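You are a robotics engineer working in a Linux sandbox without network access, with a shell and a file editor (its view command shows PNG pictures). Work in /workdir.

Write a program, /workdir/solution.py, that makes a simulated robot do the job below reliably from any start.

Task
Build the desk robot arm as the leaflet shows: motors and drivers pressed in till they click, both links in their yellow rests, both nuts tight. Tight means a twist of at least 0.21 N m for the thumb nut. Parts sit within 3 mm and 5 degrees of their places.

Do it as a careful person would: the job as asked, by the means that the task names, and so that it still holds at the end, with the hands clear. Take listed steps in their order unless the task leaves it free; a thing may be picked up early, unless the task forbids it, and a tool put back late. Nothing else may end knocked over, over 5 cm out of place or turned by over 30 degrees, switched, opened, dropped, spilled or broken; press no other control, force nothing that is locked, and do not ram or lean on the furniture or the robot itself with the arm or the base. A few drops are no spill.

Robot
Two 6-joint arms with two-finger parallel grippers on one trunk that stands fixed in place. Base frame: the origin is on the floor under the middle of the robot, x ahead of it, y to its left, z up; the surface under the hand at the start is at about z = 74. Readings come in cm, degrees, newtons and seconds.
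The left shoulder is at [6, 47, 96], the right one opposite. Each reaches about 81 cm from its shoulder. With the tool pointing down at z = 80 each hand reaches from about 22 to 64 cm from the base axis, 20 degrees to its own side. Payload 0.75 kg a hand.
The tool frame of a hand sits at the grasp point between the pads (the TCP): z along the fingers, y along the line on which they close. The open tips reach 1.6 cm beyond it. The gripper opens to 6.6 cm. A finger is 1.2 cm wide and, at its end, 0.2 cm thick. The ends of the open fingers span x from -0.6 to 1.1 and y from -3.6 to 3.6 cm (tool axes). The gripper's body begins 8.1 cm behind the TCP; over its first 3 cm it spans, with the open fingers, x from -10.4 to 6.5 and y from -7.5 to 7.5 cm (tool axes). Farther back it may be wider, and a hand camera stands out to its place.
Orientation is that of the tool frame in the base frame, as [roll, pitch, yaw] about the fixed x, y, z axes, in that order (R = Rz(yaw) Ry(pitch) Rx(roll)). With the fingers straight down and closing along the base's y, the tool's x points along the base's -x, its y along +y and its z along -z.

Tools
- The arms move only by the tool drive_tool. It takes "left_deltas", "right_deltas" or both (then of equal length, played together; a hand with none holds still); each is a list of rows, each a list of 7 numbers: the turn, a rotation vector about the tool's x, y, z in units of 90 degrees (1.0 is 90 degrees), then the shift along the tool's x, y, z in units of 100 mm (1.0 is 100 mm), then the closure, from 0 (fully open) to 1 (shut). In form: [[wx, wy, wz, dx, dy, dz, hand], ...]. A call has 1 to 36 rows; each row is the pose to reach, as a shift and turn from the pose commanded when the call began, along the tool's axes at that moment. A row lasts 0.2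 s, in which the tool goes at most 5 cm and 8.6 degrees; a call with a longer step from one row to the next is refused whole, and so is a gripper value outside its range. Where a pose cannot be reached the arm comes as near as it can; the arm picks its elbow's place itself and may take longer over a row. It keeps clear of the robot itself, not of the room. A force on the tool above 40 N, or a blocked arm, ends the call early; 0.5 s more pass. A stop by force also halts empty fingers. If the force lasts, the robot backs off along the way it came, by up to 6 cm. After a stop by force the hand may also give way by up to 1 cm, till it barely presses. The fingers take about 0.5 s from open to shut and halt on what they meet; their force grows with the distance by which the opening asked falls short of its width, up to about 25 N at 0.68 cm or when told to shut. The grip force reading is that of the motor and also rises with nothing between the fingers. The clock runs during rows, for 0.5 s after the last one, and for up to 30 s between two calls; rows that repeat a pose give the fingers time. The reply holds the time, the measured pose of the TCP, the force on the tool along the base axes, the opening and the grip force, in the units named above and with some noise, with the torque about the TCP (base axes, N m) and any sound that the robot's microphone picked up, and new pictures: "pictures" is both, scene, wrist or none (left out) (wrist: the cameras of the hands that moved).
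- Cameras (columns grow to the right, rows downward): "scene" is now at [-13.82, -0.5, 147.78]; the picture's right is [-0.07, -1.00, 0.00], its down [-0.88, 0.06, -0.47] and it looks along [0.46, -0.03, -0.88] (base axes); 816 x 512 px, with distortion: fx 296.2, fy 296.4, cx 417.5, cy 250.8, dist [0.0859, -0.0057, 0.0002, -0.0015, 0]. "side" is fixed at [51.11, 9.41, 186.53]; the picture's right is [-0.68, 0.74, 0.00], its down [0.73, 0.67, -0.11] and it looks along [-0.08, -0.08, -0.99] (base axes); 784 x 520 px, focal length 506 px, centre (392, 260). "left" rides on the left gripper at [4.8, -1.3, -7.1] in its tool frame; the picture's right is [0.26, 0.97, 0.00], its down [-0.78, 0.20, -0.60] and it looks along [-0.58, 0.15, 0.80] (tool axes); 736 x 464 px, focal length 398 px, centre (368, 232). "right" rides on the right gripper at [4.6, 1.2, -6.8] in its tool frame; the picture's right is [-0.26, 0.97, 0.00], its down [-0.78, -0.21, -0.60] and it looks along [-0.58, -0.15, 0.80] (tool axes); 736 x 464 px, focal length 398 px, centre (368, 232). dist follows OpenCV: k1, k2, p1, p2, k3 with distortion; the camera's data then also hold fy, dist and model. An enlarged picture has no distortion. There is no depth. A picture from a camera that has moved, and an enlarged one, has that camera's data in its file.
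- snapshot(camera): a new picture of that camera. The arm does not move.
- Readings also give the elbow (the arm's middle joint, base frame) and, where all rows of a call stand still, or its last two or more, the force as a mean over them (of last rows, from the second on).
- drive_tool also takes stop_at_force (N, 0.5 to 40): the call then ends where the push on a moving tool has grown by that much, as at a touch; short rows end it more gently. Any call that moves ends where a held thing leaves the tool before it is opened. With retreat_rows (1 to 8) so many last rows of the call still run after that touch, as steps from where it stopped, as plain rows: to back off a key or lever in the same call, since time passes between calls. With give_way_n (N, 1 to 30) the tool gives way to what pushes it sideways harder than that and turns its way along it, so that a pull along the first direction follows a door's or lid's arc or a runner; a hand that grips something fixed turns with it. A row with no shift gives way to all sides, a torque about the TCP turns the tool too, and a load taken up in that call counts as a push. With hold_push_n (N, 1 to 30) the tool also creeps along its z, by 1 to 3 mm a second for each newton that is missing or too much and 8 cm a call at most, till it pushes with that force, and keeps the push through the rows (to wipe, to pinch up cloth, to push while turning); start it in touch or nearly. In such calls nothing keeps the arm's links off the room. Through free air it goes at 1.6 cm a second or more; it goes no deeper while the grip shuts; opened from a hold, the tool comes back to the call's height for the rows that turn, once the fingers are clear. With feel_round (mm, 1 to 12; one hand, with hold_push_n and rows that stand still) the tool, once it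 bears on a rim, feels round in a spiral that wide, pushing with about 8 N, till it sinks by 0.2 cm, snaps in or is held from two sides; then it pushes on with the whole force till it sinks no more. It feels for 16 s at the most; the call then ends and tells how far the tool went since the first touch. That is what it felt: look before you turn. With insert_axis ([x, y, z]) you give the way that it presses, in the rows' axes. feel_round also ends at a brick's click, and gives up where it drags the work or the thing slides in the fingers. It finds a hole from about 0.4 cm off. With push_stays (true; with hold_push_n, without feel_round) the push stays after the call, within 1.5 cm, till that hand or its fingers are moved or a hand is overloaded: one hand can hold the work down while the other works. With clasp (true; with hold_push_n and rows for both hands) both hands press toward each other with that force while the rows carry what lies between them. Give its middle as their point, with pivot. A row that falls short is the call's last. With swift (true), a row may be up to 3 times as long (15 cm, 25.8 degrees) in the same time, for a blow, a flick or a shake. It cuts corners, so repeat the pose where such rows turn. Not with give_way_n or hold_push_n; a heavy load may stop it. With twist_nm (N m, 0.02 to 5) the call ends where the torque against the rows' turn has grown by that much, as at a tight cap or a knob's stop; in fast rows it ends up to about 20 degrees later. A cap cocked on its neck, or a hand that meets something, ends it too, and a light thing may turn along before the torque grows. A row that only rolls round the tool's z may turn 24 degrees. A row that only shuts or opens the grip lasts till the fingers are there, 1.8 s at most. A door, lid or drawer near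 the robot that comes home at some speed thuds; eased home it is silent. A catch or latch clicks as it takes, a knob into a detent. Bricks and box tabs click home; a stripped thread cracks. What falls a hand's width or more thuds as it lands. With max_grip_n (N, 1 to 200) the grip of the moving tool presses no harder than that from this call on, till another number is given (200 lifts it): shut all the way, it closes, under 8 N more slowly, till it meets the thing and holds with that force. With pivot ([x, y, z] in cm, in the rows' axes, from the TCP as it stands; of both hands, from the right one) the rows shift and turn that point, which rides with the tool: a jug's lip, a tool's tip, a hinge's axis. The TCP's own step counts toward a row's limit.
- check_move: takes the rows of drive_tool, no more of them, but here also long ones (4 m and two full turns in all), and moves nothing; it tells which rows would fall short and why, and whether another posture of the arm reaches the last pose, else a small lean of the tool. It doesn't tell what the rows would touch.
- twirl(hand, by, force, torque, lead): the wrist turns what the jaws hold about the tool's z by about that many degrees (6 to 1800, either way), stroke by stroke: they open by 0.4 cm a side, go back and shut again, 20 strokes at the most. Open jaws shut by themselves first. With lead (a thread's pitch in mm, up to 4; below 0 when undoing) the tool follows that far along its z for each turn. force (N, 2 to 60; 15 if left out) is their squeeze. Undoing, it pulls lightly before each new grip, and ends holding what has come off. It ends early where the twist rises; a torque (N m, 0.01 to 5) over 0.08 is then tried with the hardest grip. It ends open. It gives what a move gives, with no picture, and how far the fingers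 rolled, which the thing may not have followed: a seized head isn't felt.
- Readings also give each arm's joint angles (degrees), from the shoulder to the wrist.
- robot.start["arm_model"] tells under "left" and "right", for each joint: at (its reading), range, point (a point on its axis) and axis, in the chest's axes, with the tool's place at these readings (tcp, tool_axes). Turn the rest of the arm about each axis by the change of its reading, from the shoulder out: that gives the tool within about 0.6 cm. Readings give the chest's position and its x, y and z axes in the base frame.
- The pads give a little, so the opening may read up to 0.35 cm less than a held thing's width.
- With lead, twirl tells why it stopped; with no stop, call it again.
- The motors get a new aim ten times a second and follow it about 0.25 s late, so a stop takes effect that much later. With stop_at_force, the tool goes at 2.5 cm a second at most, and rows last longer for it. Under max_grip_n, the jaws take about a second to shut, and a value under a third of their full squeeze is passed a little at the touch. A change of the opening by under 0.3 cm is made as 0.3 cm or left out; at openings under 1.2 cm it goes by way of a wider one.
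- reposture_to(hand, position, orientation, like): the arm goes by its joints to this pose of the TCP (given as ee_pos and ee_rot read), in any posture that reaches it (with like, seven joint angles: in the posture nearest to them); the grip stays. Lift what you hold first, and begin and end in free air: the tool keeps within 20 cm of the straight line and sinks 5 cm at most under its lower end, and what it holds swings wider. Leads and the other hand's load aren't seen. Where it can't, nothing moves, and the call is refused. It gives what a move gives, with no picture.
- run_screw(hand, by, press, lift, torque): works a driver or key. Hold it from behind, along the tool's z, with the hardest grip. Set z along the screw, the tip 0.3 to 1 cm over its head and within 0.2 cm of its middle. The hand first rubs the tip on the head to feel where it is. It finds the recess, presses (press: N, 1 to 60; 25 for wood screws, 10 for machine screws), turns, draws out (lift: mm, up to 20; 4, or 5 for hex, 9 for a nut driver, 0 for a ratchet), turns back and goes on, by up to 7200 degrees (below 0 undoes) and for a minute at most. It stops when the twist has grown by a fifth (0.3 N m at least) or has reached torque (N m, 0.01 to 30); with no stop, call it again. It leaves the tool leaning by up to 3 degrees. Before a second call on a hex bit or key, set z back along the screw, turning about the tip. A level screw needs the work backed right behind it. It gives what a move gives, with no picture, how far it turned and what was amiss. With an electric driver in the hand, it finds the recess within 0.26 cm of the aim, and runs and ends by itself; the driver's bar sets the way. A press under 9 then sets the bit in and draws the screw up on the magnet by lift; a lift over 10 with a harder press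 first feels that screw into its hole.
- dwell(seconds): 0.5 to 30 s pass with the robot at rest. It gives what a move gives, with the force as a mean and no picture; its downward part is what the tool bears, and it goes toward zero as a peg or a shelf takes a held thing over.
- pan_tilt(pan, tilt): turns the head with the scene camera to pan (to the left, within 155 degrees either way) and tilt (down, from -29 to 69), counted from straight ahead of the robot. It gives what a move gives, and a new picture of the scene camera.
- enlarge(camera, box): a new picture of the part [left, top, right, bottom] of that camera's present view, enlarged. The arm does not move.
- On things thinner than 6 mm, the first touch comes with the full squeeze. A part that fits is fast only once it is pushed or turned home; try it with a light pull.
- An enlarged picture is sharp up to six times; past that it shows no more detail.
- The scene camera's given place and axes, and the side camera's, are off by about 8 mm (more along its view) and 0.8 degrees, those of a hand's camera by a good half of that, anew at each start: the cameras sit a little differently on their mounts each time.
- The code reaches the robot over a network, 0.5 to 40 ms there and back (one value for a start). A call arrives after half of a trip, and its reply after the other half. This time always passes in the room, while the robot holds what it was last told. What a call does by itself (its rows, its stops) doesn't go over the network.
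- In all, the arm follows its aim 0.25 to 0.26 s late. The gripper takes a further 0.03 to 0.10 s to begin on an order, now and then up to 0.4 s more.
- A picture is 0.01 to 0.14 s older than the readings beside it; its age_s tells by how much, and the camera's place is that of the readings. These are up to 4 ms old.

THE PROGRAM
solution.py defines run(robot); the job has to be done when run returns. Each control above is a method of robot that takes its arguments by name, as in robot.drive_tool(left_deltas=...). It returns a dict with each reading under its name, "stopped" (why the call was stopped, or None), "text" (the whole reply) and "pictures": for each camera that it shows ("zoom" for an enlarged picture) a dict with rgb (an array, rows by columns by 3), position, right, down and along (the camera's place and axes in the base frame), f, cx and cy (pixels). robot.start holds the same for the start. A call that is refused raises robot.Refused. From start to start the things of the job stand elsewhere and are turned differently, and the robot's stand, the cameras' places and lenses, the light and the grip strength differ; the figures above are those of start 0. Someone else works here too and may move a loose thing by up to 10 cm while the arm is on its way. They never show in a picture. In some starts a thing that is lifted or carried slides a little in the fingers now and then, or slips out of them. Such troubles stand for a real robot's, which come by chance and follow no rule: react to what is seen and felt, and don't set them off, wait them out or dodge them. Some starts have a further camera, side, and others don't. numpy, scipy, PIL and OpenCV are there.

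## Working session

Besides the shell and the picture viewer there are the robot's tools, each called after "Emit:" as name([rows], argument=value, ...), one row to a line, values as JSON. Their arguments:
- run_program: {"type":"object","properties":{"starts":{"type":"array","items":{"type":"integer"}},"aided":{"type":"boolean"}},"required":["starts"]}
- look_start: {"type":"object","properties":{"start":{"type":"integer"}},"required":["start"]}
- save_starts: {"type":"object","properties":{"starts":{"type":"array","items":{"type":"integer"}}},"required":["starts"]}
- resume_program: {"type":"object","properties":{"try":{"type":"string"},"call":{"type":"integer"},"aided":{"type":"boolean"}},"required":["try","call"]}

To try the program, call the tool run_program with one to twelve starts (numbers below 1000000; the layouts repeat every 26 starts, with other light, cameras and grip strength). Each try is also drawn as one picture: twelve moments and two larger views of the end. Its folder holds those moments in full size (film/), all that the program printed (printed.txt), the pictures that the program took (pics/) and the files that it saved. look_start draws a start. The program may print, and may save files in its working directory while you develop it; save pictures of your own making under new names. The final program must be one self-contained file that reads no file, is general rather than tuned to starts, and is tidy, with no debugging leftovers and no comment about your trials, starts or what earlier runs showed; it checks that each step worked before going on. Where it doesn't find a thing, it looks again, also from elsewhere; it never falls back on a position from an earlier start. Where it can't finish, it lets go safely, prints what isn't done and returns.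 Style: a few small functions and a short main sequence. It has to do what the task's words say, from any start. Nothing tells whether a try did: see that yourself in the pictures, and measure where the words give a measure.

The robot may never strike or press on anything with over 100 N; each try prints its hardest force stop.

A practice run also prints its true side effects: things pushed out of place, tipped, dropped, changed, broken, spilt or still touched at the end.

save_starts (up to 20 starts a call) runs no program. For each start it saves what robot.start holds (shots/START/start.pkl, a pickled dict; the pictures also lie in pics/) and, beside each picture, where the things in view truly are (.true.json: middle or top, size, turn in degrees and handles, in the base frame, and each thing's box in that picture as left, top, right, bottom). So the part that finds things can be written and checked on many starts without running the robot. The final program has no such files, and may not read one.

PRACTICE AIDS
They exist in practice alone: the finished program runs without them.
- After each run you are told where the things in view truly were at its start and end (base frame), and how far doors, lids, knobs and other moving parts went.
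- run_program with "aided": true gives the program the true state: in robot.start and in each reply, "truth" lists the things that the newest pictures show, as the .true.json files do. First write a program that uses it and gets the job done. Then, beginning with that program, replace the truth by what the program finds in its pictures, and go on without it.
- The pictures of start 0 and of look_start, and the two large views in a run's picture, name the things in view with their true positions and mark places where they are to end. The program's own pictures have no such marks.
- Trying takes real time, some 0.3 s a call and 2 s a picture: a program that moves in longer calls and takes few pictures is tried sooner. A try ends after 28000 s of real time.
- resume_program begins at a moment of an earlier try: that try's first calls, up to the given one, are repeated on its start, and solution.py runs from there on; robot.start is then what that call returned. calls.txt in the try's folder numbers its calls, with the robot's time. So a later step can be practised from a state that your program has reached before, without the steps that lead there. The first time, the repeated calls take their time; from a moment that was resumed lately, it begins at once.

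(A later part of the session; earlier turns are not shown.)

```bash
cd /workdir; cat src/j_build.py
```

```text
# ---------------------------------------------------------------- putting parts in

# Where to aim, try after try, in steps of 0.9 mm: along the camera's view, in which it judges least well, and across it.
HOPS = ((0, 0), (0, 0), (1, 0), (-1, 0), (0, 1), (0, -1), (0, 0), (2, 0), (-2, 0), (1, 1), (-1, -1), (1, -1), (-1, 1))


def offset(arm, T):
    """Where the held part is, counted from T."""
    return (arm.tool @ arm.load.pose)[:3, 3] - T[:3, 3]


def hold_over(arm, T, height, pace=0.7, **options):
    arm.move(pose(UP * height) @ T @ inv(arm.load.pose), pace, **options)


def land(arm, T, entry):
    """Steer the held part softly down past the height of its seat's entry. Whether it has gone in."""
    hold_over(arm, T, entry + 1.0)
    hold_over(arm, T, entry + 0.6)
    arm.lead_through([np.r_[0, arm.PLAY[1], 0, arm.lead[3:]]])
    aim = offset(arm, T)[2]
    for tried in range(16):
        held, (*aside, height) = arm.tool @ arm.load.pose, offset(arm, T)
        note("    land", aim - entry, offset(arm, T) - UP * entry, arm.reply[arm.side + "_wrist_force"][2])  # DBG
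        if height < entry - 0.27 or height > aim + (0.25 if arm.reply[arm.side + "_wrist_force"][2] > 6 else 0.55):
            break
        aim = aim - 0.2 if np.hypot(*aside) < 0.05 + 0.012 * tried or aim < entry + 0.1 else max(aim - 0.15, entry + 0.2)
        arm.nudge(held[:3, 3], [*(-0.6 * np.array(aside)), min(aim - height, 0)], wrap(yaw_of(T) - yaw_of(held)))
    return offset(arm, T)[2] < entry - 0.2 and np.linalg.norm(offset(arm, T)[:2]) < 0.4


def thread(arm, T):
    """Slide the held part down to T, jiggling it where it catches. Whether it got there."""
    aim, jiggles = offset(arm, T)[2], 0
    for _ in range(36):
        height = offset(arm, T)[2]
        if height < 0.25:
            return True
        if height > aim + 0.5:
            if jiggles == 3:
                break
            arm.press(10, 4, 4)
            arm.press(3)
            note("    jiggled", offset(arm, T), wrap(yaw_of(T) - yaw_of(arm.tool @ arm.load.pose)))  # DBG
            aim = offset(arm, T)[2]
            jiggles = jiggles + 1 if aim < height - 0.1 else 3
        aim = aim - 0.45
        hold_over(arm, T, aim, 0.4, touching=True)
        note("    low", aim, offset(arm, T), arm.reply[arm.side + "_wrist_force"])  # DBG
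    return False


def mesh(arm, T):
    """The large gear's hexagon cannot be seen: try it tooth by tooth. Whether it went down."""
    for turned in (0, 15, 30, -15) * 2:
        if offset(arm, T)[2] < 1:
            arm.press(0)
            hold_over(arm, pose(offset(arm, T) * [1, 1, 0]) @ T, 1.4, touching=True)
        T = pose(T[:3, 3], yaw_of(T) + turned)
        hold_over(arm, T, 1.4, touching=True)
        if thread(arm, T):
            return True
        T = T @ pose(yaw=-turned)
    return False


def press_home(arm, clicks):
    for force in (14, 22, 30, 35) if clicks else (12, 20):
        if not (clicks and arm.clicked):
            arm.press(force)
            note("    pressed", force, arm.tool[2, 3], arm.reply[arm.side + "_wrist_force"], heard(arm))  # DBG
    arm.press(4)


def regrip(arm, grip, place, back):
    """Open, turn the wrist back, line the hand up with the nut at this place and close again."""
    arm.grip(grip.width + 1.0)
    for parts in (2, 1):
        arm.roll((max(arm.joints[5] - back, -150) - arm.joints[5]) / parts)
    grasp = grasp_of(grip, 0)
    arm.settle(pose(place, yaw_of(arm.tool @ inv(grasp))) @ grasp, 0.25)
    arm.grip(0)
    return abs(arm.opening - grip.width + 0.1) < 0.35


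def screw(arm, T):
    """Run the nut down its post in strokes of the wrist and tighten it in several grips. Whether it is tight."""
    load, arm.load, seated, tight = arm.load, None, False, 0
    for stroke in range(20):
        if stroke and not regrip(arm, load.grip, T[:3, 3] + UP * max(0.9 - 0.13 * stroke, 0), 20 if seated else 290):
            continue
        if not seated:
            arm.press(7)
        for parts in (2, 1):
            if not seated:
                arm.roll((135 - arm.joints[5]) / parts, twist_nm=0.15)
                seated = bool(arm.reply["stopped"])
        note("    stroke", arm.joints[5], (arm.tool @ load.pose)[:3, 3] - T[:3, 3], arm.opening, seated)  # DBG
        if seated:
            twists = [arm.roll(2) for _ in range(7)]
            note("    twists", twists)  # DBG
            twist_nm = sorted(twists)[-2]
            seated, tight = twist_nm > 0.16, tight + (twist_nm > 0.25) + (twist_nm > 0.33)
        arm.press(2)
        if tight >= 3:
            break
    arm.load = load
    return tight > 0


def in_place(T, seat):
    error = inv(seat) @ T
    note("  PLACE", error[:3, 3], lean_of(error))  # DBG
    return np.linalg.norm(error[:2, 3]) < 0.6 and abs(error[2, 3]) < 0.3 and lean_of(error) < 5


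def put_in(bench, name, arm, T):
    """One try at putting the held part in at T. Whether it is home."""
    step, arm.clicked = STEPS[name], False
    if not land(arm, T, step.entry):
        return False
    if step.kind is NUT:
        if not screw(arm, T):
            print(f"Not done: the {name} does not feel tight.")
        return True
    if step.entry > 1 and not (mesh if step.kind is LARGE_GEAR else thread)(arm, T):
        return False
    clicks = step.kind in (DRIVER, TALL_MOTOR, SHORT_MOTOR)
    press_home(arm, clicks)
    note("  KIN", offset(arm, T))  # DBG
    seat = bench.sight(sight_load(arm), step.parent) @ step.seat
    placed = in_place(arm.tool @ arm.load.pose, seat)
    return arm.clicked if clicks else placed


def check_part(bench, name, arm):
    """Look whether the part has stayed in its seat."""
    view = arm.look()
    bench.sight(view)
    T = bench.base @ bench.built[name]
    fit = refine([view], bench.assembly(name), T, (0.15, 0.15, 0.2, 1.5, 1.5, 3), reaches=(8, 6, 4, 3, 2, 2))
    note("  CHECK", name, fit.share, fit.count, untwist(inv(T) @ fit.pose) * [1, 1, 1, 57, 57, 57]); keep(view, bench.assembly(name), fit.pose)  # DBG


def insert(bench, name, hold):
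    """Bring the held part over its seat, line it up by sight and put it in."""
    arm, step = hold.arm, STEPS[name]
    alike, T = level(inv(bench.seat(name)) @ hold.pose, 0), hold.pose
    travel(arm, bench.terrain(), pose(UP * (step.entry + 1.3)) @ T @ inv(arm.load.pose))
    for hop in HOPS:
        T = bench.sight(sight_load(arm), step.parent) @ step.seat @ alike
        if lean_of(grasp_of(hold.grip, hold.lean) @ arm.load.pose) > 14:
            raise Mishap(f"the {name} has swung round in the fingers")
        ahead = unit((arm.tool @ arm.mount)[:3, 2] * [1, 1, 0])
        note("  HOP", name, arm.side, hold.lean, hop, arm.joints[2])  # DBG
        if put_in(bench, name, arm, pose(0.09 * (hop[0] * ahead + hop[1] * np.cross(UP, ahead))) @ T):
            let_go(arm)
            bench.built[name] = bench.built.get(step.parent, np.eye(4)) @ step.seat
            return check_part(bench, name, arm)
        probe(bench, arm, name)  # DBG
        arm.press(0)
        hold_over(arm, T, step.entry + 1.3, touching=True)
    raise Mishap(f"the {name} does not go in")


# ---------------------------------------------------------------- the job

def ways_to_give(bench, name, leans=None):
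    """The best holds for putting a part in. Fine steering wants an upright hand and a well bent elbow."""
    step, terrain = STEPS[name], bench.terrain()
    leans = leans or ((0,) if step.kind is NUT else step.kind.leans)
    kind = step.kind._replace(grips=[grip for grip in step.kind.grips if grip.fine], leans=leans)

    def rated(hold):
        elbow = hold.arm.inverse(hold.pose @ grasp_of(hold.grip, hold.lean))[2]
        return hold._replace(cost=hold.cost + 2 * max(abs(hold.lean) - 16, 0) + max(40 - elbow, 0) / 2)

    return cheapest(rated(hold) for arm in bench.arms
                    for hold in holds(terrain, arm, kind, bench.seat(name), 1.0, step.entry + 1.3, 30 * (step.kind is LARGE_GEAR)))


def move_block(bench, onward=None):
    """Set the block with the rod aside, away from all other things, and remember the way back."""
    if not bench.lying(BLOCK):
        raise Mishap("the block is not to be seen")
    block = bench.lying(BLOCK)[0]
    swept = np.vstack([ring(r, TABLE + 1, 12, thing.pose[:2, 3]) for thing in bench.things for r in (4, 9)])
    cost, first, second = plan_shift(bench, block, onward, swept)
    if not first:
        raise Mishap("there is no way to move the block")
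    bench.block_back = bench.block_back or first
    shift(bench, block, first, second)
    bench.survey()


def put_block_back(bench):
    bench.look_around(BLOCK)
    for block in bench.lying(BLOCK):
        home = bench.block_back
        takes = ways_to_take(bench.terrain(), [home.arm], block)
        cost, first, second = pair(takes, cheapest([home]))
        if not first:
            raise Mishap("there is no way to put the block back")
        shift(bench, block, first, second)


def plan_fetch(bench, things, gives, bearable):
    """The best next move: its cost and two holds, the thing, and whether it is the last move or one to a handier spot."""
    terrain, kind = bench.terrain(), things[0].kind
    plans = [(*pair(ways_to_take(terrain, bench.arms, thing, among=gives), gives), thing, True) for thing in things]
    giver = min(gives.values(), key=lambda hold: hold.cost).arm
    anyhow = cheapest(Hold(0, giver, grip, lean, None) for grip in kind.grips for lean in kind.leans)
    if kind is not ROD and all(plan[0] > bearable for plan in plans):
        plans += [(*plan_shift(bench, thing, gives), thing, False) for thing in things]
    if kind is not ROD and not any(plan[1] for plan in plans):
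        plans += [(*plan_shift(bench, thing, anyhow), thing, False) for thing in things if not ways_to_take(terrain, [giver], thing)]
    return min(plans, key=lambda plan: plan[0])


def fetch(bench, kind, ways, deliver):
    """Take a thing of this kind, by way of handier spots if need be, in one of the ways in which it can be delivered."""
    for moves in range(5):
        things, gives = [thing for thing in bench.things if thing.kind is kind], ways()
        if not things or not gives:
            break
        _, first, second, thing, last = plan_fetch(bench, things, gives, 1000 if moves else 24)
        if first and last:
            return carry(bench, thing, first, lambda: deliver(second))
        if first:
            shift(bench, thing, first, second)
        elif kind is ROD or not bench.block_back:
            move_block(bench, gives if kind is ROD else None)
        else:
            break
    raise Mishap(f"there is no way to fetch the {kind.name}")


def insert_fallen_rod(bench, kind):
    """The rod cannot be stood up on the table, so it goes in as it is picked up: held aslant."""
    gives = {hold.arm: hold for hold in ways_to_give(bench, "rod", [SWINGS[-90] - kind.fall.angle]).values()}

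    def deliver(hold):
        hold.arm.load = Load(ROD, ROD.grips[0], hold.arm.load.pose @ resting(kind.fall) @ pose(yaw=180))
        insert(bench, "rod", gives[hold.arm])

    fetch(bench, kind, lambda: cheapest(Hold(0, arm, kind.grips[1], SWINGS[-90], None) for arm in gives), deliver)


def build_on(bench, name):
    """Find a part for this step, stand it up if it has fallen, and put it in its seat."""
    kind = STEPS[name].kind
    for _ in range(4):
        bench.look_around(kind)
        states = [thing.kind for thing in bench.lying(kind)]
        if not states:
            bench.doubtful.add(kind.name)
            raise Mishap(f"the {name} is not to be seen")
        if kind in states:
            return fetch(bench, kind, lambda: ways_to_give(bench, name), lambda hold: insert(bench, name, hold))
        if kind is ROD:
            return insert_fallen_rod(bench, states[0])
        turns = cheapest(Hold(0, arm, grip, SWINGS[grip.swing], None) for arm in bench.arms for grip in states[0].grips if grip.swing)
        fetch(bench, states[0], lambda: turns, lambda hold: stand_up(bench, hold))
    raise Mishap(f"the {name} does not stand up")


def get_ready(bench):
    bench.survey()
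    calibrate(bench, FAR_VIEWS)


def free_hands(bench):
    for arm in bench.arms:
        arm.load = None
        if arm.closure == 1:
            arm.press(0)
            arm.grip(arm.opening + 1.5)
            arm.move(arm.tool @ BACK, 1.2, touching=True)


def persist(bench, work, *arguments):
    """Do the work; after a mishap, free the hands, look at everything anew and try again."""
    for attempt in range(5):
        try:
            if attempt:
                free_hands(bench)
                bench.survey()
            return work(bench, *arguments)
        except (Mishap, bench.robot.Refused) as mishap:
            print("Trying again:", mishap)
    raise Mishap("too many tries")


def run(robot):
    bench = Bench(robot)
    try:
        persist(bench, get_ready)
        persist(bench, draw_near)
        persist(bench, calibrate, NEAR_VIEWS)
        for name in STEPS:
            persist(bench, build_on, name)
        if bench.block_back:
            persist(bench, put_block_back)
    except Mishap:
        print("Not done:", ", ".join(name for name in STEPS if name not in bench.built) or "putting the block back")
    with suppress(Mishap, robot.Refused):
        free_hands(bench)
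        bench.park(*bench.arms)
```

```bash
cd /workdir; cat src/d_arm.py src/e_calib.py src/f_find.py
```

```text
# ---------------------------------------------------------------- the arms

class Mishap(Exception):
    """Something went wrong that a new look and another try may mend."""


class Arm:
    """One arm. Its poses are true ones: the readings, corrected by the offsets that calibrate() finds."""

    PLAY = np.array([0.15, 1.1, 0.35, 0.12, 0.2, 0.13])  # degrees by which friction holds each joint back
    STIFFNESS = np.array([165, 175, 420, 65, 105, 17])  # N m per radian

    def __init__(self, robot, side):
        self.robot, self.side = robot, side
        model = robot.start["arm_model"][side]
        shoulder, elbow, wrist, tcp = np.array([*(model["point"][i] for i in (1, 3, 5)), model["tcp"]])
        self.shoulder = shoulder + np.round(robot.start["chest position"], 1)
        self.upper, self.fore, self.hand = np.linalg.norm([elbow - shoulder, wrist - elbow, tcp - wrist], axis=1)
        bend = np.degrees(np.arccos((elbow - shoulder)[2] / self.upper)) - model["at"][1]
        self.limits = np.array(model["range"])[[0, 1, 3, 4, 5, 6]] + np.array([[0, bend, -bend, 0, 0, 0]]).T
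        self.offsets, self.slack, self.lead = np.zeros((3, 6))
        self.closure, self.load, self.clicked = 0.0, None, False
        self.read(robot.start)
        self.mount = self.seen_mount = self.find_mount(robot.start["pictures"][side])

    def forward(self, q):
        plane = turn(UP, q[0])
        fore = plane @ turn(Y, q[1] + q[2])
        axes = fore @ turn(UP, q[3]) @ turn(Y, q[4]) @ turn(UP, q[5])
        upper = plane @ turn(Y, q[1])[:, 2]
        return pose(self.shoulder + self.upper * upper + self.fore * fore[:, 2] + self.hand * axes[:, 2], axes=axes)

    def inverse(self, T):
        x, y, z = T[:3, 3] - self.hand * T[:3, 2] - self.shoulder
        cosine = (x * x + y * y + z * z - self.upper ** 2 - self.fore ** 2) / (2 * self.upper * self.fore)
        waist, elbow = np.arctan2(y, x), np.arccos(np.clip(cosine, -1, 1))
        lift = np.arctan2(np.hypot(x, y), z) - np.arctan2(self.fore * np.sin(elbow), self.upper + self.fore * np.cos(elbow))
        R = (turn(UP, waist / RAD) @ turn(Y, (lift + elbow) / RAD)).T @ T[:3, :3]
        return np.degrees([waist, lift, elbow, np.arctan2(R[1, 2], R[0, 2]), np.arccos(R[2, 2]), np.arctan2(R[2, 1], -R[2, 0])])

    def leeway(self, T):
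        """By how many degrees the joints stay clear of their ends and of a stretched elbow or wrist."""
        q = self.inverse(T) - self.offsets
        return min(*(self.limits[:, 1] - 3 - abs(q)), q[2] - 14, q[2] + self.offsets[2] - 14, q[4] - 12, 120 - abs(q[3]))

    def within_reach(self, T):
        wrist = T[:3, 3] - self.hand * T[:3, 2] - self.shoulder
        excess = np.linalg.norm(wrist) - 0.995 * (self.upper + self.fore)
        return pose(-unit(wrist * [1, 1, 0]) * 1.1 * max(excess, 0)) @ T

    def read(self, reply):
        self.reply = reply
        axes = Rotation.from_euler("xyz", reply[self.side + "_ee_rot"], degrees=True).as_matrix()
        self.joints = self.inverse(pose(reply[self.side + "_ee_pos"], axes=axes))
        self.opening = reply[self.side + "_opening"]
        self.clicked |= any(line.startswith("heard") and ("snap" in line or "click" in line) for line in reply["text"].splitlines())

    @property
    def tool(self):
        return self.forward(self.joints + self.offsets)

    def rows(self, path):
        """The rows for these poses. Each joint is led by the lag that its friction gives it."""
        aims, before = [self.forward(self.joints + self.lead)], self.joints + self.lead - self.slack
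        for T in path:
            q = self.inverse(T) - self.offsets
            self.slack = np.clip(self.slack + (q - before) * self.PLAY / 0.04, -self.PLAY, self.PLAY)
            aims += self.line(aims[-1], self.forward(q + self.slack), 4.1)
            before = q
        return [self.row(aim) for aim in aims[1:]], before + self.slack

    def row(self, aim):
        step = untwist(inv(self.forward(self.joints + self.lead)) @ aim)
        return [*map(float, step[3:] / (90 * RAD)), *map(float, step[:3] / 10), self.closure]

    def drive(self, rows, aim, touching=False, pictures="none", **options):
        """Run the rows and note how far the command now leads the joints; in touch, that is what presses."""
        before = self.joints
        self.read(self.robot.drive_tool(**{self.side + "_deltas": rows}, pictures=pictures, **options))
        self.lead = aim - self.joints
        if self.reply["stopped"]:
            self.slack, self.lead = np.zeros((2, 6))
        elif not touching:
            sliding = self.slack / self.PLAY * (self.joints - before) > 0.2
            self.slack = self.lead = np.where(sliding, self.slack, np.clip(self.lead, -self.PLAY, self.PLAY))
        if self.load and self.opening < self.load.grip.width - 0.7:
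            raise Mishap(f"the {self.load.kind.name} slipped out of the fingers")
        if self.reply["stopped"] and not touching:
            raise Mishap(self.reply["stopped"])

    def line(self, a, b, pace):
        shift, spin = b[:3, 3] - a[:3, 3], Rotation.from_matrix(a[:3, :3].T @ b[:3, :3]).as_rotvec(degrees=True)
        n = int(max(np.linalg.norm(shift) / pace, np.linalg.norm(spin) / (2 * pace))) + 1
        return [pose(a[:3, 3] + shift * i / n, axes=a[:3, :3] @ turn(spin, i / n)) for i in range(1, n + 1)]

    def sweep(self, a, b, pace):
        """Poses from a to b along which the wrist goes straight and the hand turns as its joints allow."""
        p, q = self.inverse(a), self.inverse(b)
        wrists = [T[:3, 3] - self.hand * T[:3, 2] for T in (a, b)]
        leans = [Rotation.from_matrix((turn(UP, j[0]) @ DOWN).T @ T[:3, :3] @ turn(UP, -j[5])).as_rotvec() for T, j in ((a, p), (b, q))]
        for n in range(1, 200):
            path = []
            for k in np.arange(n + 1) / n:
                wrist = wrists[0] + k * (wrists[1] - wrists[0])
                waist = np.degrees(np.arctan2(*(wrist - self.shoulder)[1::-1]))
                axes = turn(UP, waist) @ DOWN @ turn(leans[0] + k * (leans[1] - leans[0]), 1 / RAD) @ turn(UP, p[5] + k * (q[5] - p[5]))
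                path.append(pose(wrist + self.hand * axes[:, 2], axes=axes))
            if all(len(self.line(u, v, pace)) == 1 for u, v in zip(path, path[1:])):
                return path[1:]

    def follow(self, path, **options):
        for first in range(0, len(path), 18):
            self.drive(*self.rows(path[first:first + 18]), **options)

    def move(self, goal, pace=2.0, **options):
        self.follow(self.line(self.forward(self.joints + self.lead - self.slack + self.offsets), goal, pace), **options)

    def miss(self, goal):
        error = untwist(inv(self.tool) @ goal)
        return np.linalg.norm(error[:3]) + 4 * np.linalg.norm(error[3:])

    def settle(self, goal, within=0.15):
        for _ in range(5):
            if self.miss(goal) < within:
                break
            self.move(goal, 0.7)

    def levers(self, point):
        """For a degree of each joint: how far a point that rides with the tool goes, and how far the tool turns."""
        about = pose(point)
        moved = [inv(about) @ self.forward(self.joints + self.offsets + step) @ inv(self.tool) @ about for step in np.eye(6) * 0.01]
        return np.array([untwist(T) for T in moved]) * 100 / [1, 1, 1, RAD, RAD, RAD]

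    def lead_through(self, leads, rest=0):
        aims = [self.forward(self.joints + lead) for lead in (self.lead, *leads)]
        rows = [self.row(T) for a, b in zip(aims, aims[1:]) for T in self.line(a, b, 1.5)]
        self.drive(rows + rows[-1:] * rest, self.joints + leads[-1], touching=True)

    def nudge(self, point, shift, spin):
        """Shift a point a little and spin the tool about the vertical. Waist and elbow, which stick most, keep still."""
        step = np.zeros(6)
        step[[1, 3, 4, 5]] = np.linalg.solve(self.levers(point)[np.ix_([1, 3, 4, 5], [0, 1, 2, 5])].T, [*shift, spin])
        self.lead_through([self.lead + step])

    def roll(self, degrees, **options):
        """Turn the last joint alone. Gives the twist that the hand then bears."""
        n = int(abs(degrees) / 20) + 1
        rows = [[0, 0, float(degrees * min(i, n) / n / 90), 0, 0, 0, self.closure] for i in range(1, n + 2)]
        self.drive(rows, self.joints + self.lead + np.eye(6)[5] * degrees, touching=True, **options)
        return self.reply[self.side + "_moment"][2]

    def press(self, force, sway=0.0, spin=0.0):
        """Lead each joint just so far that the fingertips bear straight down with this force, swaying and spinning to and fro first."""
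        levers, phases = self.levers(apply(self.tool, (0, 0, 1.6))), np.arange(24 * (sway > 0), -1, -1) * np.pi / 4
        forces = np.c_[sway * np.cos(phases) * (phases > 0), sway * np.sin(phases), np.full(len(phases), -force)]
        leads = forces @ levers[:, :3].T / (100 * RAD ** 2 * self.STIFFNESS)
        self.slack = np.zeros(6)
        self.lead_through(leads + np.outer(spin * np.sin(phases * 2 / 3), np.linalg.inv(levers)[5]), 1)

    def grip(self, opening, **options):
        self.closure = float(np.clip(1 - opening / 6.6, 0, 1))
        self.drive([[0, 0, 0, 0, 0, 0, self.closure]] * 2, self.joints + self.lead, touching=True, **options)

    def look(self):
        """A new view of the hand's camera, with the fingers masked."""
        self.drive([[0, 0, 0, 0, 0, 0, self.closure]], self.joints + self.lead, touching=True, pictures="wrist")
        view = View(self.reply["pictures"][self.side], self.tool @ self.mount)
        view.cover(fingers(self.opening), self.tool)
        return view

    def find_mount(self, picture):
        """The camera's true place on the hand, from where the fingers show."""
        shape, spread = fingers(self.opening), (0.5, 0.5, 0.5, 0.25, 0.25, 0.25)
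        dark = View(picture, np.eye(4))
        dark.rgb, dark.smooth = np.clip(dark.rgb, 40, 110), np.clip(dark.smooth, 40, 110)
        given = inv(camera_pose(picture)) @ self.tool
        T = max((slide(dark, shape, pose(unit(given[:3, 3]) * d) @ given, 90, 3, 3) for d in np.arange(-2.1, 2.2, 0.3)),
                key=lambda found: found[0])[1]
        T = refine([dark], shape, T, spread, given, (8, 6, 4)).pose
        return inv(refine([View(picture, np.eye(4))], shape, T, spread, given, (3, 2, 2)).pose)
# ---------------------------------------------------------------- calibration

Sighting = namedtuple("Sighting", "arm joints round fit")

# Views of the base from far and from near: the spot on its long axis, the hand's roll and lean, the camera's height.
FAR_VIEWS = ((0, 0, 0, 24), (0, -55, 0, 22), (0, 55, 0, 22), (0, 0, 22, 22), (0, 30, -12, 31), (0, -30, 10, 31))
NEAR_VIEWS = ((8, 0, 0, 20), (6, 80, 0, 20), (-2, 25, 8, 21), (0, -30, 0, 21), (6, -80, 0, 20))


def upright(place, yaw=0.0, lean=0.0):
    """A tool pose whose camera looks toward yaw, with the fingers leaning that way from straight down."""
    return pose(place, axes=turn(UP, yaw) @ turn(Y, -lean) @ DOWN)


def bearing_to(arm, place):
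    return np.degrees(np.arctan2(place[1] - arm.shoulder[1], place[0] - arm.shoulder[0]))


def viewpoint(arm, spot, roll, lean, height):
    """The tool's pose for a look at the spot, as nearly as the arm reaches."""
    goal = upright((0, 0, 0), bearing_to(arm, spot) + roll, lean)
    camera = goal @ arm.mount
    goal[:3, 3] = spot + camera[:3, 2] * height / camera[2, 2] - camera[:3, 3]
    for _ in range(25):
        goal[:2, 3] += unit(arm.shoulder[:2] - goal[:2, 3]) * (arm.leeway(goal) < 6)
    return goal


def fit_arms(arms, sightings, bases):
    """Find the joint offsets and camera mounts with which each round of sightings shows one base lying on the table."""
    places = np.array([[*T[:2, 3], yaw_of(T)] for T in bases])

    def unpack(x):
        return x[:24].reshape(2, 12), [pose((*place[:2], TABLE), place[2]) for place in x[24:].reshape(-1, 3)]

    def misses(x):
        owns, poses = unpack(x)
        errors = [(x[24:] - places.ravel()) / 10, (owns / np.repeat([3, 3, 0.03, 0.004], 3)).ravel()]
        for arm, joints, k, fit in sightings:
            own = owns[arms.index(arm)]
            seen = inv(arm.forward(joints + own[:6]) @ arm.seen_mount @ twist(own[6:])) @ poses[k]
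            doubt = 0.25 * np.linalg.inv(fit.information) + np.diag([0.03] * 3 + [0.0015] * 3) ** 2
            errors.append(np.linalg.solve(np.linalg.cholesky(doubt), untwist(inv(fit.pose) @ seen)))
        return np.concatenate(errors)

    guess = np.concatenate([np.r_[arm.offsets, untwist(inv(arm.seen_mount) @ arm.mount)] for arm in arms] + [places.ravel()])
    owns, poses = unpack(least_squares(misses, guess, loss="soft_l1", f_scale=2, x_scale="jac", max_nfev=30).x)
    for arm, own in zip(arms, owns):
        arm.offsets, arm.mount = own[:6], arm.seen_mount @ twist(own[6:])
    return poses


def sight_base(view, guess):
    starts = [slide(view, BASE.shape, pose(UP * lift) @ guess @ pose(yaw=yaw), 72, 2.5, 3)
              for yaw in (-8, -4, 0, 4, 8) for lift in (-1, 1)]
    starts = [T for _, T in sorted(starts, key=lambda found: -found[0])[:4]]
    fits = [refine([view], BASE.shape, T, (3, 3, 3, 6, 6, 6), reaches=(14, 10, 8, 6, 4, 3, 2, 2)) for T in starts]
    fits.append(refine([view], BASE.shape, view.lowered(slide(view, BASE.shape, guess, 40)[1]), (3, 3, 3, 6, 6, 6)))
    return max(fits, key=lambda fit: fit.share)


def calibrate(bench, views):
    """Look at the bare base with each hand, and so learn where the hands truly are and where it lies."""
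    bench.bases.append(bench.base)
    for arm in bench.arms:
        bench.clear_for(arm)
        for along, *attitude in views:
            spot = apply(bench.base, (along * np.sign(bench.base[1, 0] * arm.shoulder[1]), 0, 0))
            travel(arm, bench.terrain(), viewpoint(arm, spot, *attitude))
            view = arm.look()
            fit = sight_base(view, bench.base)
            note("  calib", arm.side, fit.share, fit.count, untwist(inv(bench.base) @ fit.pose) * [1, 1, 1, 57, 57, 57])  # DBG
            if fit.share > 0.55 and fit.count > 150:
                bench.sightings.append(Sighting(arm, arm.joints, len(bench.bases) - 1, fit._replace(pose=inv(view.camera) @ fit.pose)))
                bench.bases = fit_arms(bench.arms, bench.sightings, bench.bases)
                bench.base = bench.bases[-1]
        if sum(sighting.arm is arm for sighting in bench.sightings) < 3:
            raise Mishap(f"the {arm.side} hand does not see the base")
    bench.survey(trusted=True)
# ---------------------------------------------------------------- finding things on the table

Thing = namedtuple("Thing", "kind pose")


def overview(robot):
    """The whole table as one sharp view, put together from enlarged pieces of the head camera's picture."""
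    whole = robot.pan_tilt(pan=0, tilt=49)["pictures"]["scene"]
    rgb, focal, centre = np.zeros((900, 2100, 3), np.uint8), 1150, np.array([1050, 420])
    half = whole["f"] * np.array([0.35, 0.22])
    for aim in ((-0.5, -0.13), (0.5, -0.13), (0, -0.13), (-0.6, 0.17), (0.6, 0.17), (0, 0.17)):
        middle = np.clip(whole["f"] * np.array(aim) + (whole["cx"], whole["cy"]), half, whole["rgb"].shape[1::-1] - half)
        piece = robot.enlarge(camera="scene", box=[*map(int, middle - half), *map(int, middle + half)])["pictures"]["zoom"]
        scale = focal / piece["f"]
        shift = centre - scale * np.array([piece["cx"], piece["cy"]]) + (scale - 1) / 2
        cv2.warpAffine(piece["rgb"], np.c_[scale * np.eye(2), shift], (2100, 900), rgb, cv2.INTER_CUBIC, cv2.BORDER_TRANSPARENT)
    return View({"rgb": rgb, "f": focal, "cx": centre[0], "cy": centre[1]}, camera_pose(piece))


def read_table(view):
    """The view's colours relative to the bare table's, and the outline of the table in the view."""
    small = cv2.resize(view.rgb, None, fx=0.1, fy=0.1, interpolation=cv2.INTER_AREA)
    v, u = np.mgrid[-1:1:small.shape[0] * 1j, -1:1:small.shape[1] * 1j]
    terms = np.dstack([u ** i * v ** j for i in range(3) for j in range(3 - i)])
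    middle = (abs(u) < 0.45) & (abs(v - 0.15) < 0.3)
    plain = np.median(small[middle], axis=0)
    for _ in range(8):
        labels = cv2.connectedComponents((abs(small / plain - 1).max(2) < 0.1).astype(np.uint8), connectivity=4)[1]
        bare = labels == 1 + np.bincount(labels[middle], minlength=2)[1:].argmax()
        plain = np.maximum(terms @ np.linalg.lstsq(terms[bare], small[bare], rcond=None)[0], 40).astype(np.float32)
    colours = cv2.cvtColor(view.smooth / cv2.resize(plain, view.mask.shape[::-1]), cv2.COLOR_RGB2HSV)
    colours[..., 0] = (colours[..., 0] + 30) % 360 - 30
    return colours, cv2.convexHull(np.argwhere(bare)[:, ::-1] * 10 + 5)[:, 0]


def on_table(view, pixels):
    rays = np.c_[(pixels - view.centre) / view.focal, np.ones(len(pixels))] @ view.camera[:3, :3].T
    return view.camera[:3, 3] + rays * (TABLE - view.camera[2, 3]) / rays[:, 2:]


def scatter(corners, n, evenness):
    return np.random.default_rng(0).dirichlet(np.full(len(corners), evenness), n) @ corners


def likely_places(view, shade, kind):
    """Poses on the table in which the thing would fill a patch of its colour, with their scores."""
    body = max(kind.shape.lumps, key=lambda lump: np.ptp(lump[:, :2], axis=0).min())
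    middle, extent = body.mean(0) * [1, 1, 0], np.ptp(body[:, :2], axis=0)
    inside, rim, step = scatter(body - middle, 60, 2 / len(body)), Shape(), 0.3 + extent.max() / 50
    rim.loop(rect(*(extent + 4 * step), 0), 2 * step)
    spots = np.mgrid[18:86:step, -72:72:step, TABLE:TABLE + 1].reshape(3, -1).T
    spots = spots[sample(cv2.blur(shade, (21, 21)), view.project(spots + body[:, 2].mean() * UP))[:, 0] > 0.12]
    places = []
    for yaw in np.arange(-kind.period / 2, kind.period / 2, min(kind.period / 3, 15, 100 / extent.max())) if len(spots) else ():
        T = pose(yaw=yaw)
        front = rim.edges[apply(T, rim.edges[:, 3:6])[:, 1] < 0.3, :3]
        filled, spilt = (sample(shade, view.project(spots[:, None] + apply(T, p))).mean((1, 2)) for p in (inside, front))
        match = filled - 0.6 * spilt
        for _ in range(3):
            best = spots[match.argmax()]
            places.append((match.max(), pose(best) @ T @ pose(-middle)))
            match = match * (np.linalg.norm(spots - best, axis=1) > 0.7 * extent.max())
    return sorted(places, key=lambda place: -place[0])[:24]


def shade_of(view, colours, outline, kind):
    """Where the uncovered part of the table has the colour of this kind."""
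    shade = np.any([cv2.inRange(colours, *span) for span in kind.colours], axis=0) & (view.mask == 0)
    return cv2.blur(shade * cv2.fillConvexPoly(np.zeros(shade.shape, np.float32), outline, 1), (5, 5))


def search(view, colours, outline, kind, hints=()):
    """The pose of the likeliest upright thing of this kind, or None."""
    places = likely_places(view, shade_of(view, colours, outline, kind), kind)
    places = [(match, *slide(view, kind.shape, T, 14)) for match, T in places + [(0.9, T) for T in hints] if match > 0.3]
    spread = (1, 1, 1, 0.8, 0.8, 8) if kind.name == "base" else (1, 1, 0.1, 0.3, 0.3, 8)
    fits = [(match, refine([view], kind.shape, T, spread, level(T), (8, 5, 3, 2, 2)))
            for match, _, T in sorted(places, key=lambda place: -place[0] - 2 * place[1])[:8]]
    fits = [(match / 2 + fit.share, fit.pose) for match, fit in fits if match > 0.45 and fit.share > 0.55]
    return max(fits, key=lambda found: found[0], default=(0, None))[1]


def attitudes(kind):
    """The kinds as which a part may lie on the table."""
    return [kind] * (kind is not ROD) + [other for other in FALLEN if other.name == kind.name]


def patches(view, colours, outline, kind):
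    """The likeliest spots where a part of this kind may lie, whichever way up."""
    shade, spots = shade_of(view, colours, outline, kind), []
    for match, T in sorted((place for state in attitudes(kind) for place in likely_places(view, shade, state)), key=lambda place: -place[0]):
        if match > 0.2 and all(np.linalg.norm(T[:3, 3] - spot) > 4 for spot in spots):
            spots.append(T[:3, 3])
    return spots[:4]


def lying_spread(kind):
    return 1, 1, 0.1, 0.4, 5 if kind.fall else 0.4, 8


def identify(view, kind, spot):
    """How a part of this kind lies near the spot in a close view: its kind and pose, or None."""
    found = []
    for state in attitudes(kind):
        yaws = np.arange(0, state.period, min(40 / np.ptp(state.shape.edges[:, 0]), state.period / 2))
        for _, T in sorted((slide(view, state.shape, pose(spot, yaw), 42, 2, 3) for yaw in yaws), key=lambda start: -start[0])[:5]:
            fit = refine([view], state.shape, view.lowered(T), lying_spread(state))
            found.append((fit.share, state, level(fit.pose)))
    share, state, T = max(found, key=lambda option: option[0])
    note("  identify", kind.name, spot[:2], sorted({(s.fall.angle if s.fall else 0, round(max(f[0] for f in found if f[1] is s), 2)) for _, s, _ in found})); keep(view, state.shape, T)  # DBG
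    return Thing(state, T) if share > 0.55 else None
```

```bash
cd /workdir; cat src/b_edges.py; cat exp/common.py exp/main.py exp/rod.py; cat dev/t_sim.py; cat dev/build.py dev/ed.py
```

```text
# ---------------------------------------------------------------- fitting shapes to pictures

class Shape:
    """Edges to look for in a picture, and the convex lumps that hide them and take up room."""

    def __init__(self):
        self.edges = np.zeros((0, 7))
        self.lumps = []
        self.faces = []

    def add(self, points, tangents, radius=0.0):
        self.edges = np.r_[self.edges, np.c_[points, tangents, np.broadcast_to(radius, len(points))]]

    def line(self, a, b, n, radius=0.0):
        """A straight edge or, with a radius, one outline of a rod about that line."""
        a, b = np.array(a, float), np.array(b, float)
        along = (np.arange(n)[:, None] + 0.8) / (n + 0.6)
        self.add(a + along * (b - a), np.tile(unit(b - a), (n, 1)), radius)

    def loop(self, corners, step, radius=0.0):
        for a, b in zip(corners, np.roll(corners, -1, 0)):
            self.line(a, b, int(np.ceil(np.linalg.norm(b - a) / step)), radius)

    def circle(self, r, z, n, at=(0, 0)):
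        self.add(ring(r, z, n, at), ring(1, 0, n, start=90))

    def sides(self, r, low, high, n, at=(0, 0)):
        self.line((*at, low), (*at, high), n, r)
        self.line((*at, high), (*at, low), n, r)

    def lump(self, *corners):
        corners = np.vstack(corners)
        self.lumps.append(corners)
        self.faces.append(np.unique(ConvexHull(corners).equations.round(5), axis=0))

    def drum(self, r, low, high, at=(0, 0), top=None):
        self.lump(ring(r, low, 24, at), ring(top or r, high, 24, at))

    def join(self, other, T, edges=True):
        if edges:
            self.add(apply(T, other.edges[:, :3]), other.edges[:, 3:6] @ T[:3, :3].T, other.edges[:, 6])
        self.lumps += [apply(T, lump) for lump in other.lumps]
        self.faces += [faces @ inv(T) for faces in other.faces]
        return self

    def hides(self, eye, points, slack=0.03):
        hidden = np.zeros(len(points), bool)
        for faces in self.faces:
            near = faces[:, :3] @ eye + faces[:, 3] + slack
            far = points @ faces[:, :3].T + faces[:, 3] + slack
            cut = near / (near - far + 1e-12)
            enter = np.where((near > 0) & (far <= 0), cut, 0).max(1)
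            leave = np.where((near <= 0) & (far > 0), cut, 1).min(1)
            hidden |= (enter < leave) & ~((near > 0) & (far > 0)).any(1)
        return hidden


def sample(image, pixels):
    grid = (pixels.reshape(len(pixels), -1, 2) - 0.5).astype(np.float32)
    values = [cv2.remap(image, rows, None, cv2.INTER_LINEAR, borderMode=cv2.BORDER_REPLICATE)
              for rows in np.array_split(grid, len(grid) // 30000 + 1)]
    return np.concatenate(values).reshape(*pixels.shape[:-1], -1)


def camera_pose(picture):
    axes = np.array([picture["right"], picture["down"], picture["along"]], float).T
    return pose(picture["position"], axes=Rotation.from_matrix(axes).as_matrix())


class View:
    """A picture with the pose of its camera and a mask of the pixels that are not to be used."""

    def __init__(self, picture, camera):
        self.rgb = np.asarray(picture["rgb"], np.float32)
        self.rgb = self.rgb * np.float32(140 / max(np.percentile(self.rgb[::4, ::4], 75), 20))
        self.smooth = cv2.GaussianBlur(self.rgb, (0, 0), 0.7)
        self.focal = float(picture["f"])
        self.centre = np.array([picture["cx"], picture["cy"]], float)
        self.camera = camera
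        self.mask = np.zeros(self.rgb.shape[:2], np.uint8)
        self.fields = {}

    def project(self, points):
        local = apply(inv(self.camera), points)
        return self.centre + self.focal * local[..., :2] / np.maximum(local[..., 2:], 0.3)

    def lowered(self, T):
        """The pose on the table that looks like T from here."""
        ray = self.camera[:3, 2]
        return level(pose(ray * (TABLE - T[2, 3]) / ray[2]) @ T)

    def cover(self, shape, T, margin=4):
        for lump in shape.lumps:
            hull = cv2.convexHull(self.project(apply(T, lump)).round().astype(np.int32))
            cv2.fillConvexPoly(self.mask, hull, 1)
            cv2.polylines(self.mask, [hull], True, 1, 2 * margin)

    def shows(self, pixels):
        size = np.array(self.mask.shape[::-1])
        column, row = np.moveaxis(np.clip(pixels, 0, size - 1).astype(int), -1, 0)
        return ((pixels > 3) & (pixels < size - 3)).all(-1) & (self.mask[row, column] == 0)

    def outline(self, shape, T):
        """The edge points that should show: in the shape's frame, as pixels, and their normals there."""
        eye = apply(inv(T), self.camera[:3, 3])
        points, tangents, radius = np.split(shape.edges, [3, 6], 1)
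        sight = np.cross(np.cross(tangents, points - eye), tangents)
        sine = np.clip(radius / np.linalg.norm(sight, axis=1, keepdims=True), -1, 1)
        points = points + radius * (np.sqrt(1 - sine ** 2) * np.cross(unit(sight), tangents) - sine * unit(sight))
        pixels = self.project(apply(T, points))
        keep = self.shows(pixels)
        keep[keep] = ~shape.hides(eye, points[keep])
        points, pixels = points[keep], pixels[keep]
        along = unit(self.project(apply(T, points + 1e-3 * tangents[keep])) - pixels)
        return points, pixels, along[:, ::-1] * [-1, 1]

    def field(self, blur):
        """How strongly, and in which direction, an edge runs near each pixel."""
        if blur not in self.fields:
            image = cv2.GaussianBlur(self.rgb, (0, 0), 1.0)
            x, y = cv2.Sobel(image, -1, 1, 0) / 8, cv2.Sobel(image, -1, 0, 1) / 8
            field = np.dstack([(x * x - y * y).mean(2), 2 * (x * y).mean(2)])
            field /= (x * x + y * y).mean(2)[..., None] + 16
            self.fields[blur] = cv2.GaussianBlur(field * (self.mask == 0)[..., None], (0, 0), blur)
        return self.fields[blur]

    def nearest_edges(self, pixels, normals, reach):
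        """How far along each normal the likeliest edge lies, and whether there is one."""
        steps = np.arange(-reach - 1, reach + 1.01, 0.5)
        across = (normals[:, ::-1] * [1, -1])[:, None, None] * np.array([[-1.2], [0], [1.2]])
        profile = sample(self.smooth, (pixels[:, None] + steps[:, None] * normals[:, None])[:, :, None] + across).mean(2)
        slope = np.linalg.norm(profile[:, 2:] - profile[:, :-2], axis=2) / np.sqrt(3)
        before, peak, after, steps = slope[:, :-2], slope[:, 1:-1], slope[:, 2:], steps[2:-2]
        score = ((peak > before) & (peak >= after) & (peak > 2.5)) * np.sqrt(peak) * np.exp(-1.4 * (steps / reach) ** 2)
        best = np.arange(len(pixels)), score.argmax(1)
        bend = np.minimum(before[best] - 2 * peak[best] + after[best], -1e-6)
        return steps[best[1]] + 0.25 * (before[best] - after[best]) / bend, score[best] > 0


def slide(view, shape, T, reach, blur=1.5, step=2):
    """The score and pose after the shift across the picture that lays the shape best on its edges."""
    points, pixels, normals = view.outline(shape, T)
    if len(points) < 12:
        return 0.0, T
    steps = np.arange(-(reach // step), reach // step + 1) * step
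    shifts = np.stack(np.meshgrid(steps, steps), -1).reshape(-1, 2)
    doubled = np.c_[normals[:, 0] ** 2 - normals[:, 1] ** 2, 2 * normals[:, 0] * normals[:, 1]]
    scores = np.einsum("psk,pk->s", sample(view.field(blur), pixels[:, None] + shifts), doubled) / (len(points) + 12)
    depth = apply(inv(view.camera) @ T, points)[:, 2].mean()
    return scores.max(), pose(view.camera[:3, :2] @ shifts[scores.argmax()] * depth / view.focal) @ T


Fit = namedtuple("Fit", "pose share count information")


def refine(views, shape, T, spread, prior=None, reaches=(8, 6, 4, 3, 2, 2)):
    """Fit the pose to the edges. It may differ from prior by about spread (cm and degrees, own axes)."""
    prior = T if prior is None else prior
    stiffness = np.diag(1 / (np.array(spread) * [1, 1, 1, RAD, RAD, RAD]) ** 2)
    for reach in reaches:
        rows, misses, count = [np.zeros((0, 6))], [np.zeros(0)], 0
        for view in views:
            points, pixels, normals = view.outline(shape, T)
            if len(points):
                offsets, found = view.nearest_edges(pixels, normals, reach)
                seen = inv(view.camera) @ T
                local = apply(seen, points)
                pull = np.c_[normals, -(normals * local[:, :2]).sum(1) / local[:, 2]] * view.focal / local[:, 2:] @ seen[:3, :3]
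                rows.append(np.c_[pull, np.cross(points, pull)][found])
                misses.append(offsets[found])
                count += len(points)
        rows, misses = np.vstack(rows), np.concatenate(misses)
        step, drift = np.zeros(6), untwist(inv(prior) @ T)
        for _ in range(6):
            weighted = rows.T / (1 + (4 * (misses - rows @ step) / reach) ** 2) ** 1.5
            step = np.linalg.solve(weighted @ rows + stiffness, weighted @ misses - stiffness @ drift)
        T = T @ twist(step)
    return Fit(T, (abs(misses - rows @ step) < 1).sum() / max(count, 50), count, weighted @ rows + stiffness)
import pickle, time, signal, os
def watchdog(seconds):
    def ring_(*a): raise SystemExit('WATCHDOG')
    signal.signal(signal.SIGALRM, ring_); signal.alarm(seconds)
watchdog(5400)
np.set_printoptions(precision=2, suppress=True, linewidth=200)
LOG = dict(calls=0, t=0, n=0)
def note(*a):
    with open('log.txt', 'a') as f:
        print('%d %.0f' % (LOG['calls'], LOG['t']), *('%.2f' % v if isinstance(v, float) else v for v in a), file=f)
def heard(arm):
    return '|'.join(l for l in arm.reply['text'].split('\n') if l.strip() and not l.startswith(('left_', 'right_', 't:', 'chest', 'head ', 'truth', 'stops so', 'stopped in')) and 'joints allow' not in l)[:400]
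def keep(view, shape, T):
    LOG['n'] += 1
    I = cv2.resize(np.clip(view.rgb, 0, 255).astype(np.uint8), None, fx=1.5, fy=1.5, interpolation=cv2.INTER_CUBIC)
    for p in view.outline(shape, T)[1]: cv2.circle(I, (int(p[0] * 1.5), int(p[1] * 1.5)), 1, (0, 255, 255), -1)
    cv2.imwrite('v%04d.jpg' % LOG['calls'], I[::-1, ::-1, ::-1])
class Spy:
    def __init__(s, robot): s.r = robot; s.start = robot.start; s.Refused = robot.Refused
    def __getattr__(s, name):
        def call(**k):
            out = getattr(s.r, name)(**k); LOG['calls'] += 1; LOG['t'] = out.get('t', LOG['t'])
            if out.get('stopped'): note('   STOP', name, out['stopped'].split(';')[0][:200])
            for l in out.get('text', '').split('\n'):
                if l.startswith('heard') or 'out of reach' in l: note('   !!', l[:200])
            return out
        return call
KINDS = {k.name: k for k in SEARCH_ORDER + (ROD, BLOCK, LEAFLET)} | dict(enumerate(FALLEN))
def save_state(bench, tag):
    r = bench.robot.dwell(seconds=0.5)
    S = dict(calls=LOG['calls'], base=bench.base, eye=bench.eye, table=bench.table, built=bench.built,
             loose=[(FALLEN.index(k) if k.fall else k.name, T) for k, T in bench.things], bases=bench.bases,
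             sightings=[(s.arm.side, s.joints, s.round, tuple(s.fit)) for s in bench.sightings],
             block_back=bench.block_back and (bench.block_back.arm.side, bench.block_back.lean, bench.block_back.pose),
             arms=[{k: v for k, v in vars(a).items() if k not in ('robot', 'reply')} for a in bench.arms])
    pickle.dump(S, open('state_%s.pkl' % tag.replace(' ', '_'), 'wb')); note('=====', tag, 'cpu', time.process_time())
def find_state(robot):
    import glob
    best = []
    for p in sorted(p for p in glob.glob('/workdir/runs/*/state_*.pkl') if p.split('/')[3] > '026'):
        S = pickle.load(open(p, 'rb')); err = 0
        for d in S['arms']:
            a = Arm.__new__(Arm); a.clicked = False; vars(a).update(d); a.read(robot.start); err += abs(a.joints - d['joints']).sum()
        best.append((round(err, 1), -len(best), p))
    print('resume', min(best))
    return min(best)[2]
def load_state(robot, path):
    S = pickle.load(open(path, 'rb')); bench = Bench.__new__(Bench); LOG['calls'] = S['calls']
    bench.robot = robot; bench.arms = []; bench.doubtful = set()
    for k in ('base', 'eye', 'table', 'built', 'bases'): setattr(bench, k, S[k])
    bench.things = [Thing(KINDS[n], T) for n, T in S['loose']]
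    for d in S['arms']:
        a = Arm.__new__(Arm); a.clicked = False; vars(a).update(d); a.robot = robot; a.read(robot.start); bench.arms.append(a)
    A = {a.side: a for a in bench.arms}; b = S['block_back']
    bench.sightings = [Sighting(A[s], j, r, Fit(*f)) for s, j, r, f in S['sightings']]
    bench.block_back = b and Hold(0, A[b[0]], BLOCK.grips[0], b[1], b[2])
    return bench
def probe(bench, arm, name):
    old = arm.load, bench.base; k = offset(arm, bench.seat(name)); seat = bench.seat(name)
    try: seat = bench.sight(sight_load(arm), STEPS[name].parent) @ STEPS[name].seat
    except Mishap: pass
    note('  PROBE', name, arm.side, 'kin', k, 'seen', offset(arm, seat), 'tilt', lean_of(arm.tool @ arm.load.pose), 'ahead', (arm.tool @ arm.mount)[:2, 2])
    arm.load, bench.base = old
LAST = '@LAST@'
def run(robot):
    robot = Spy(robot)
    try:
        if robot.start['t'] > 1:
            bench = load_state(robot, find_state(robot))
        else:
            bench = Bench(robot); persist(bench, get_ready); save_state(bench, 'ready')
            pickle.dump(dict(base=bench.base, table=bench.table, loose=[(k.name, T) for k, T in bench.things]), open('layout.pkl', 'wb'))
        if len(bench.bases) < 2:
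            persist(bench, draw_near); save_state(bench, 'near'); persist(bench, calibrate, NEAR_VIEWS)
        for name in STEPS:
            if name in bench.built: continue
            save_state(bench, name)
            persist(bench, build_on, name)
            if name == LAST: break
        else:
            save_state(bench, 'end')
            if bench.block_back: persist(bench, put_block_back)
    except Mishap as trouble:
        print("Stopped:", trouble); note('Stopped', trouble)
    with suppress(Mishap, robot.Refused):
        free_hands(bench)
        bench.park(*bench.arms)
    print('built', len(bench.built), 'cpu %.0f' % time.process_time())
def run(robot):
    robot = Spy(robot)
    bench = load_state(robot, find_state(robot))
    thing = bench.lying(ROD)[0]
    cost, first, second = pair(ways_to_take(bench.terrain(), bench.arms, thing), ways_to_give(bench, 'rod'))
    arm = first.arm
    take(bench, thing, first)
    rec = []
    def shot():
        v = arm.look(); rec.append((arm.reply['pictures'][arm.side], arm.tool, arm.mount, arm.opening, arm.load.pose, bench.seat('rod')))
        pickle.dump(rec, open('rod.pkl', 'wb'))
    shot()
    travel(arm, bench.terrain(), pose((-6, 10, -2)) @ arm.tool); shot()
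    robot.enlarge(camera=arm.side, box=[250, 0, 490, 200])
    travel(arm, bench.terrain(), pose(UP * 9.7) @ second.pose @ inv(arm.load.pose)); shot()
    robot.enlarge(camera=arm.side, box=[250, 0, 490, 200])
    robot.enlarge(camera='scene', box=[380, 180, 520, 320])
    save_state(bench, 'x')
"""plan all steps offline on surveyed layouts"""
exec(open('/workdir/dev/lib.py').read())
KINDS = {k.name: k for k in SEARCH_ORDER + (LEAFLET,BLOCK,ROD)}
OUT=[]
def shift(bench,thing,first,second):
    OUT.append('[%s>%.0f,%.0f %s%d]'%(thing.kind.name[:7],*second.pose[:2,3],first.arm.side[0],first.lean))
    had=bench.lying(ROD)
    bench.things=[o for o in bench.things if o is not thing and not (thing.kind is BLOCK and o.kind is ROD)]+[Thing(thing.kind,second.pose)]
    if thing.kind is BLOCK and had: bench.things.append(Thing(ROD,second.pose@pose(.4*UP)))
def drag(bench,path,team): bench.base=path[-1]; OUT.append('drag%d'%len(team))
def carry(bench,thing,first,deliver):
    bench.things=[o for o in bench.things if o is not thing]; deliver()
def insert(bench,name,hold):
    st=STEPS[name]; bench.built[name]=bench.built.get(st.parent,np.eye(4))@st.seat
    OUT.append('%s%d/%d'%(hold.arm.side[0],hold.lean,hold.arm.inverse(hold.pose@grasp_of(hold.grip,hold.lean))[2]))
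Bench.survey=lambda s,**k:None; Bench.park=lambda s,*a:None; Bench.look_around=lambda s,k:None
Arm.find_mount=lambda s,p:inv(s.tool)@camera_pose(p)
for s in map(int,sys.argv[1:]):
    OUT.clear(); t0=time.time(); S=pickle.load(open(sorted(glob.glob(f'/workdir/runs/*_start{s}/layout.pkl'))[-1],'rb'))
    B=Bench(Fake(s)); B.base=S['base']; B.table=S['table']; B.things=[Thing(KINDS[n],T) for n,T in S['loose']+S.get('fixed',[])]
    if not B.lying(SHORT_MOTOR):
        t=[t for f in glob.glob(f'shots/{s}/pics/*.true.json') for t in json.load(open(f))['things'] if t['name']=='short motor'][0]
        B.things.append(Thing(SHORT_MOTOR,pose((*t['centre'][:2],74),t['yaw'])))
    try:
        draw_near(B)
        for name in STEPS: build_on(B,name)
        if B.block_back: put_block_back(B)
    except Mishap as m: OUT.append('FAIL '+str(m))
    print(s,' '.join(OUT),'%.0fs'%(time.time()-t0),flush=True)
"""build.py            final program;  build.py EXP [LAST] [RESUME pickle]  experiment"""
import sys,glob,re
parts=[open(f).read().strip('\n') for f in sorted(glob.glob('/workdir/src/*.py'))]
text='\n\n\n'.join(parts)+'\n'
if len(sys.argv)>1:
    text=text.replace('\ndef run(robot)','\ndef run_final(robot)').replace('print("Trying again:", mishap)','print("again:", mishap); note("AGAIN", mishap)')
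    text+='\n\n'.join(open(f'/workdir/exp/{n}.py').read() for n in ('common',sys.argv[1]))
    a=sys.argv[2:]+['','']; text=text.replace('@LAST@',a[0]).replace('@RESUME@',a[1])
else:
    text=''.join(l for l in text.splitlines(True) if '# DBG' not in l)
open('/workdir/solution.py','w').write(text)
def sub(f,a,b):
    f='/workdir/'+f if '/' in f else __import__('glob').glob('/workdir/src/%s_*.py'%f)[0]
    s=open(f).read(); assert s.count(a)==1,(f,s.count(a),a); open(f,'w').write(s.replace(a,b))
def cut(f,start,end,new):
    f='/workdir/'+f if '/' in f else __import__('glob').glob('/workdir/src/%s_*.py'%f)[0]
    s=open(f).read(); i=s.index(start); j=s.index(end,i+1) if end else len(s); open(f,'w').write(s[:i]+new+s[j:])
```

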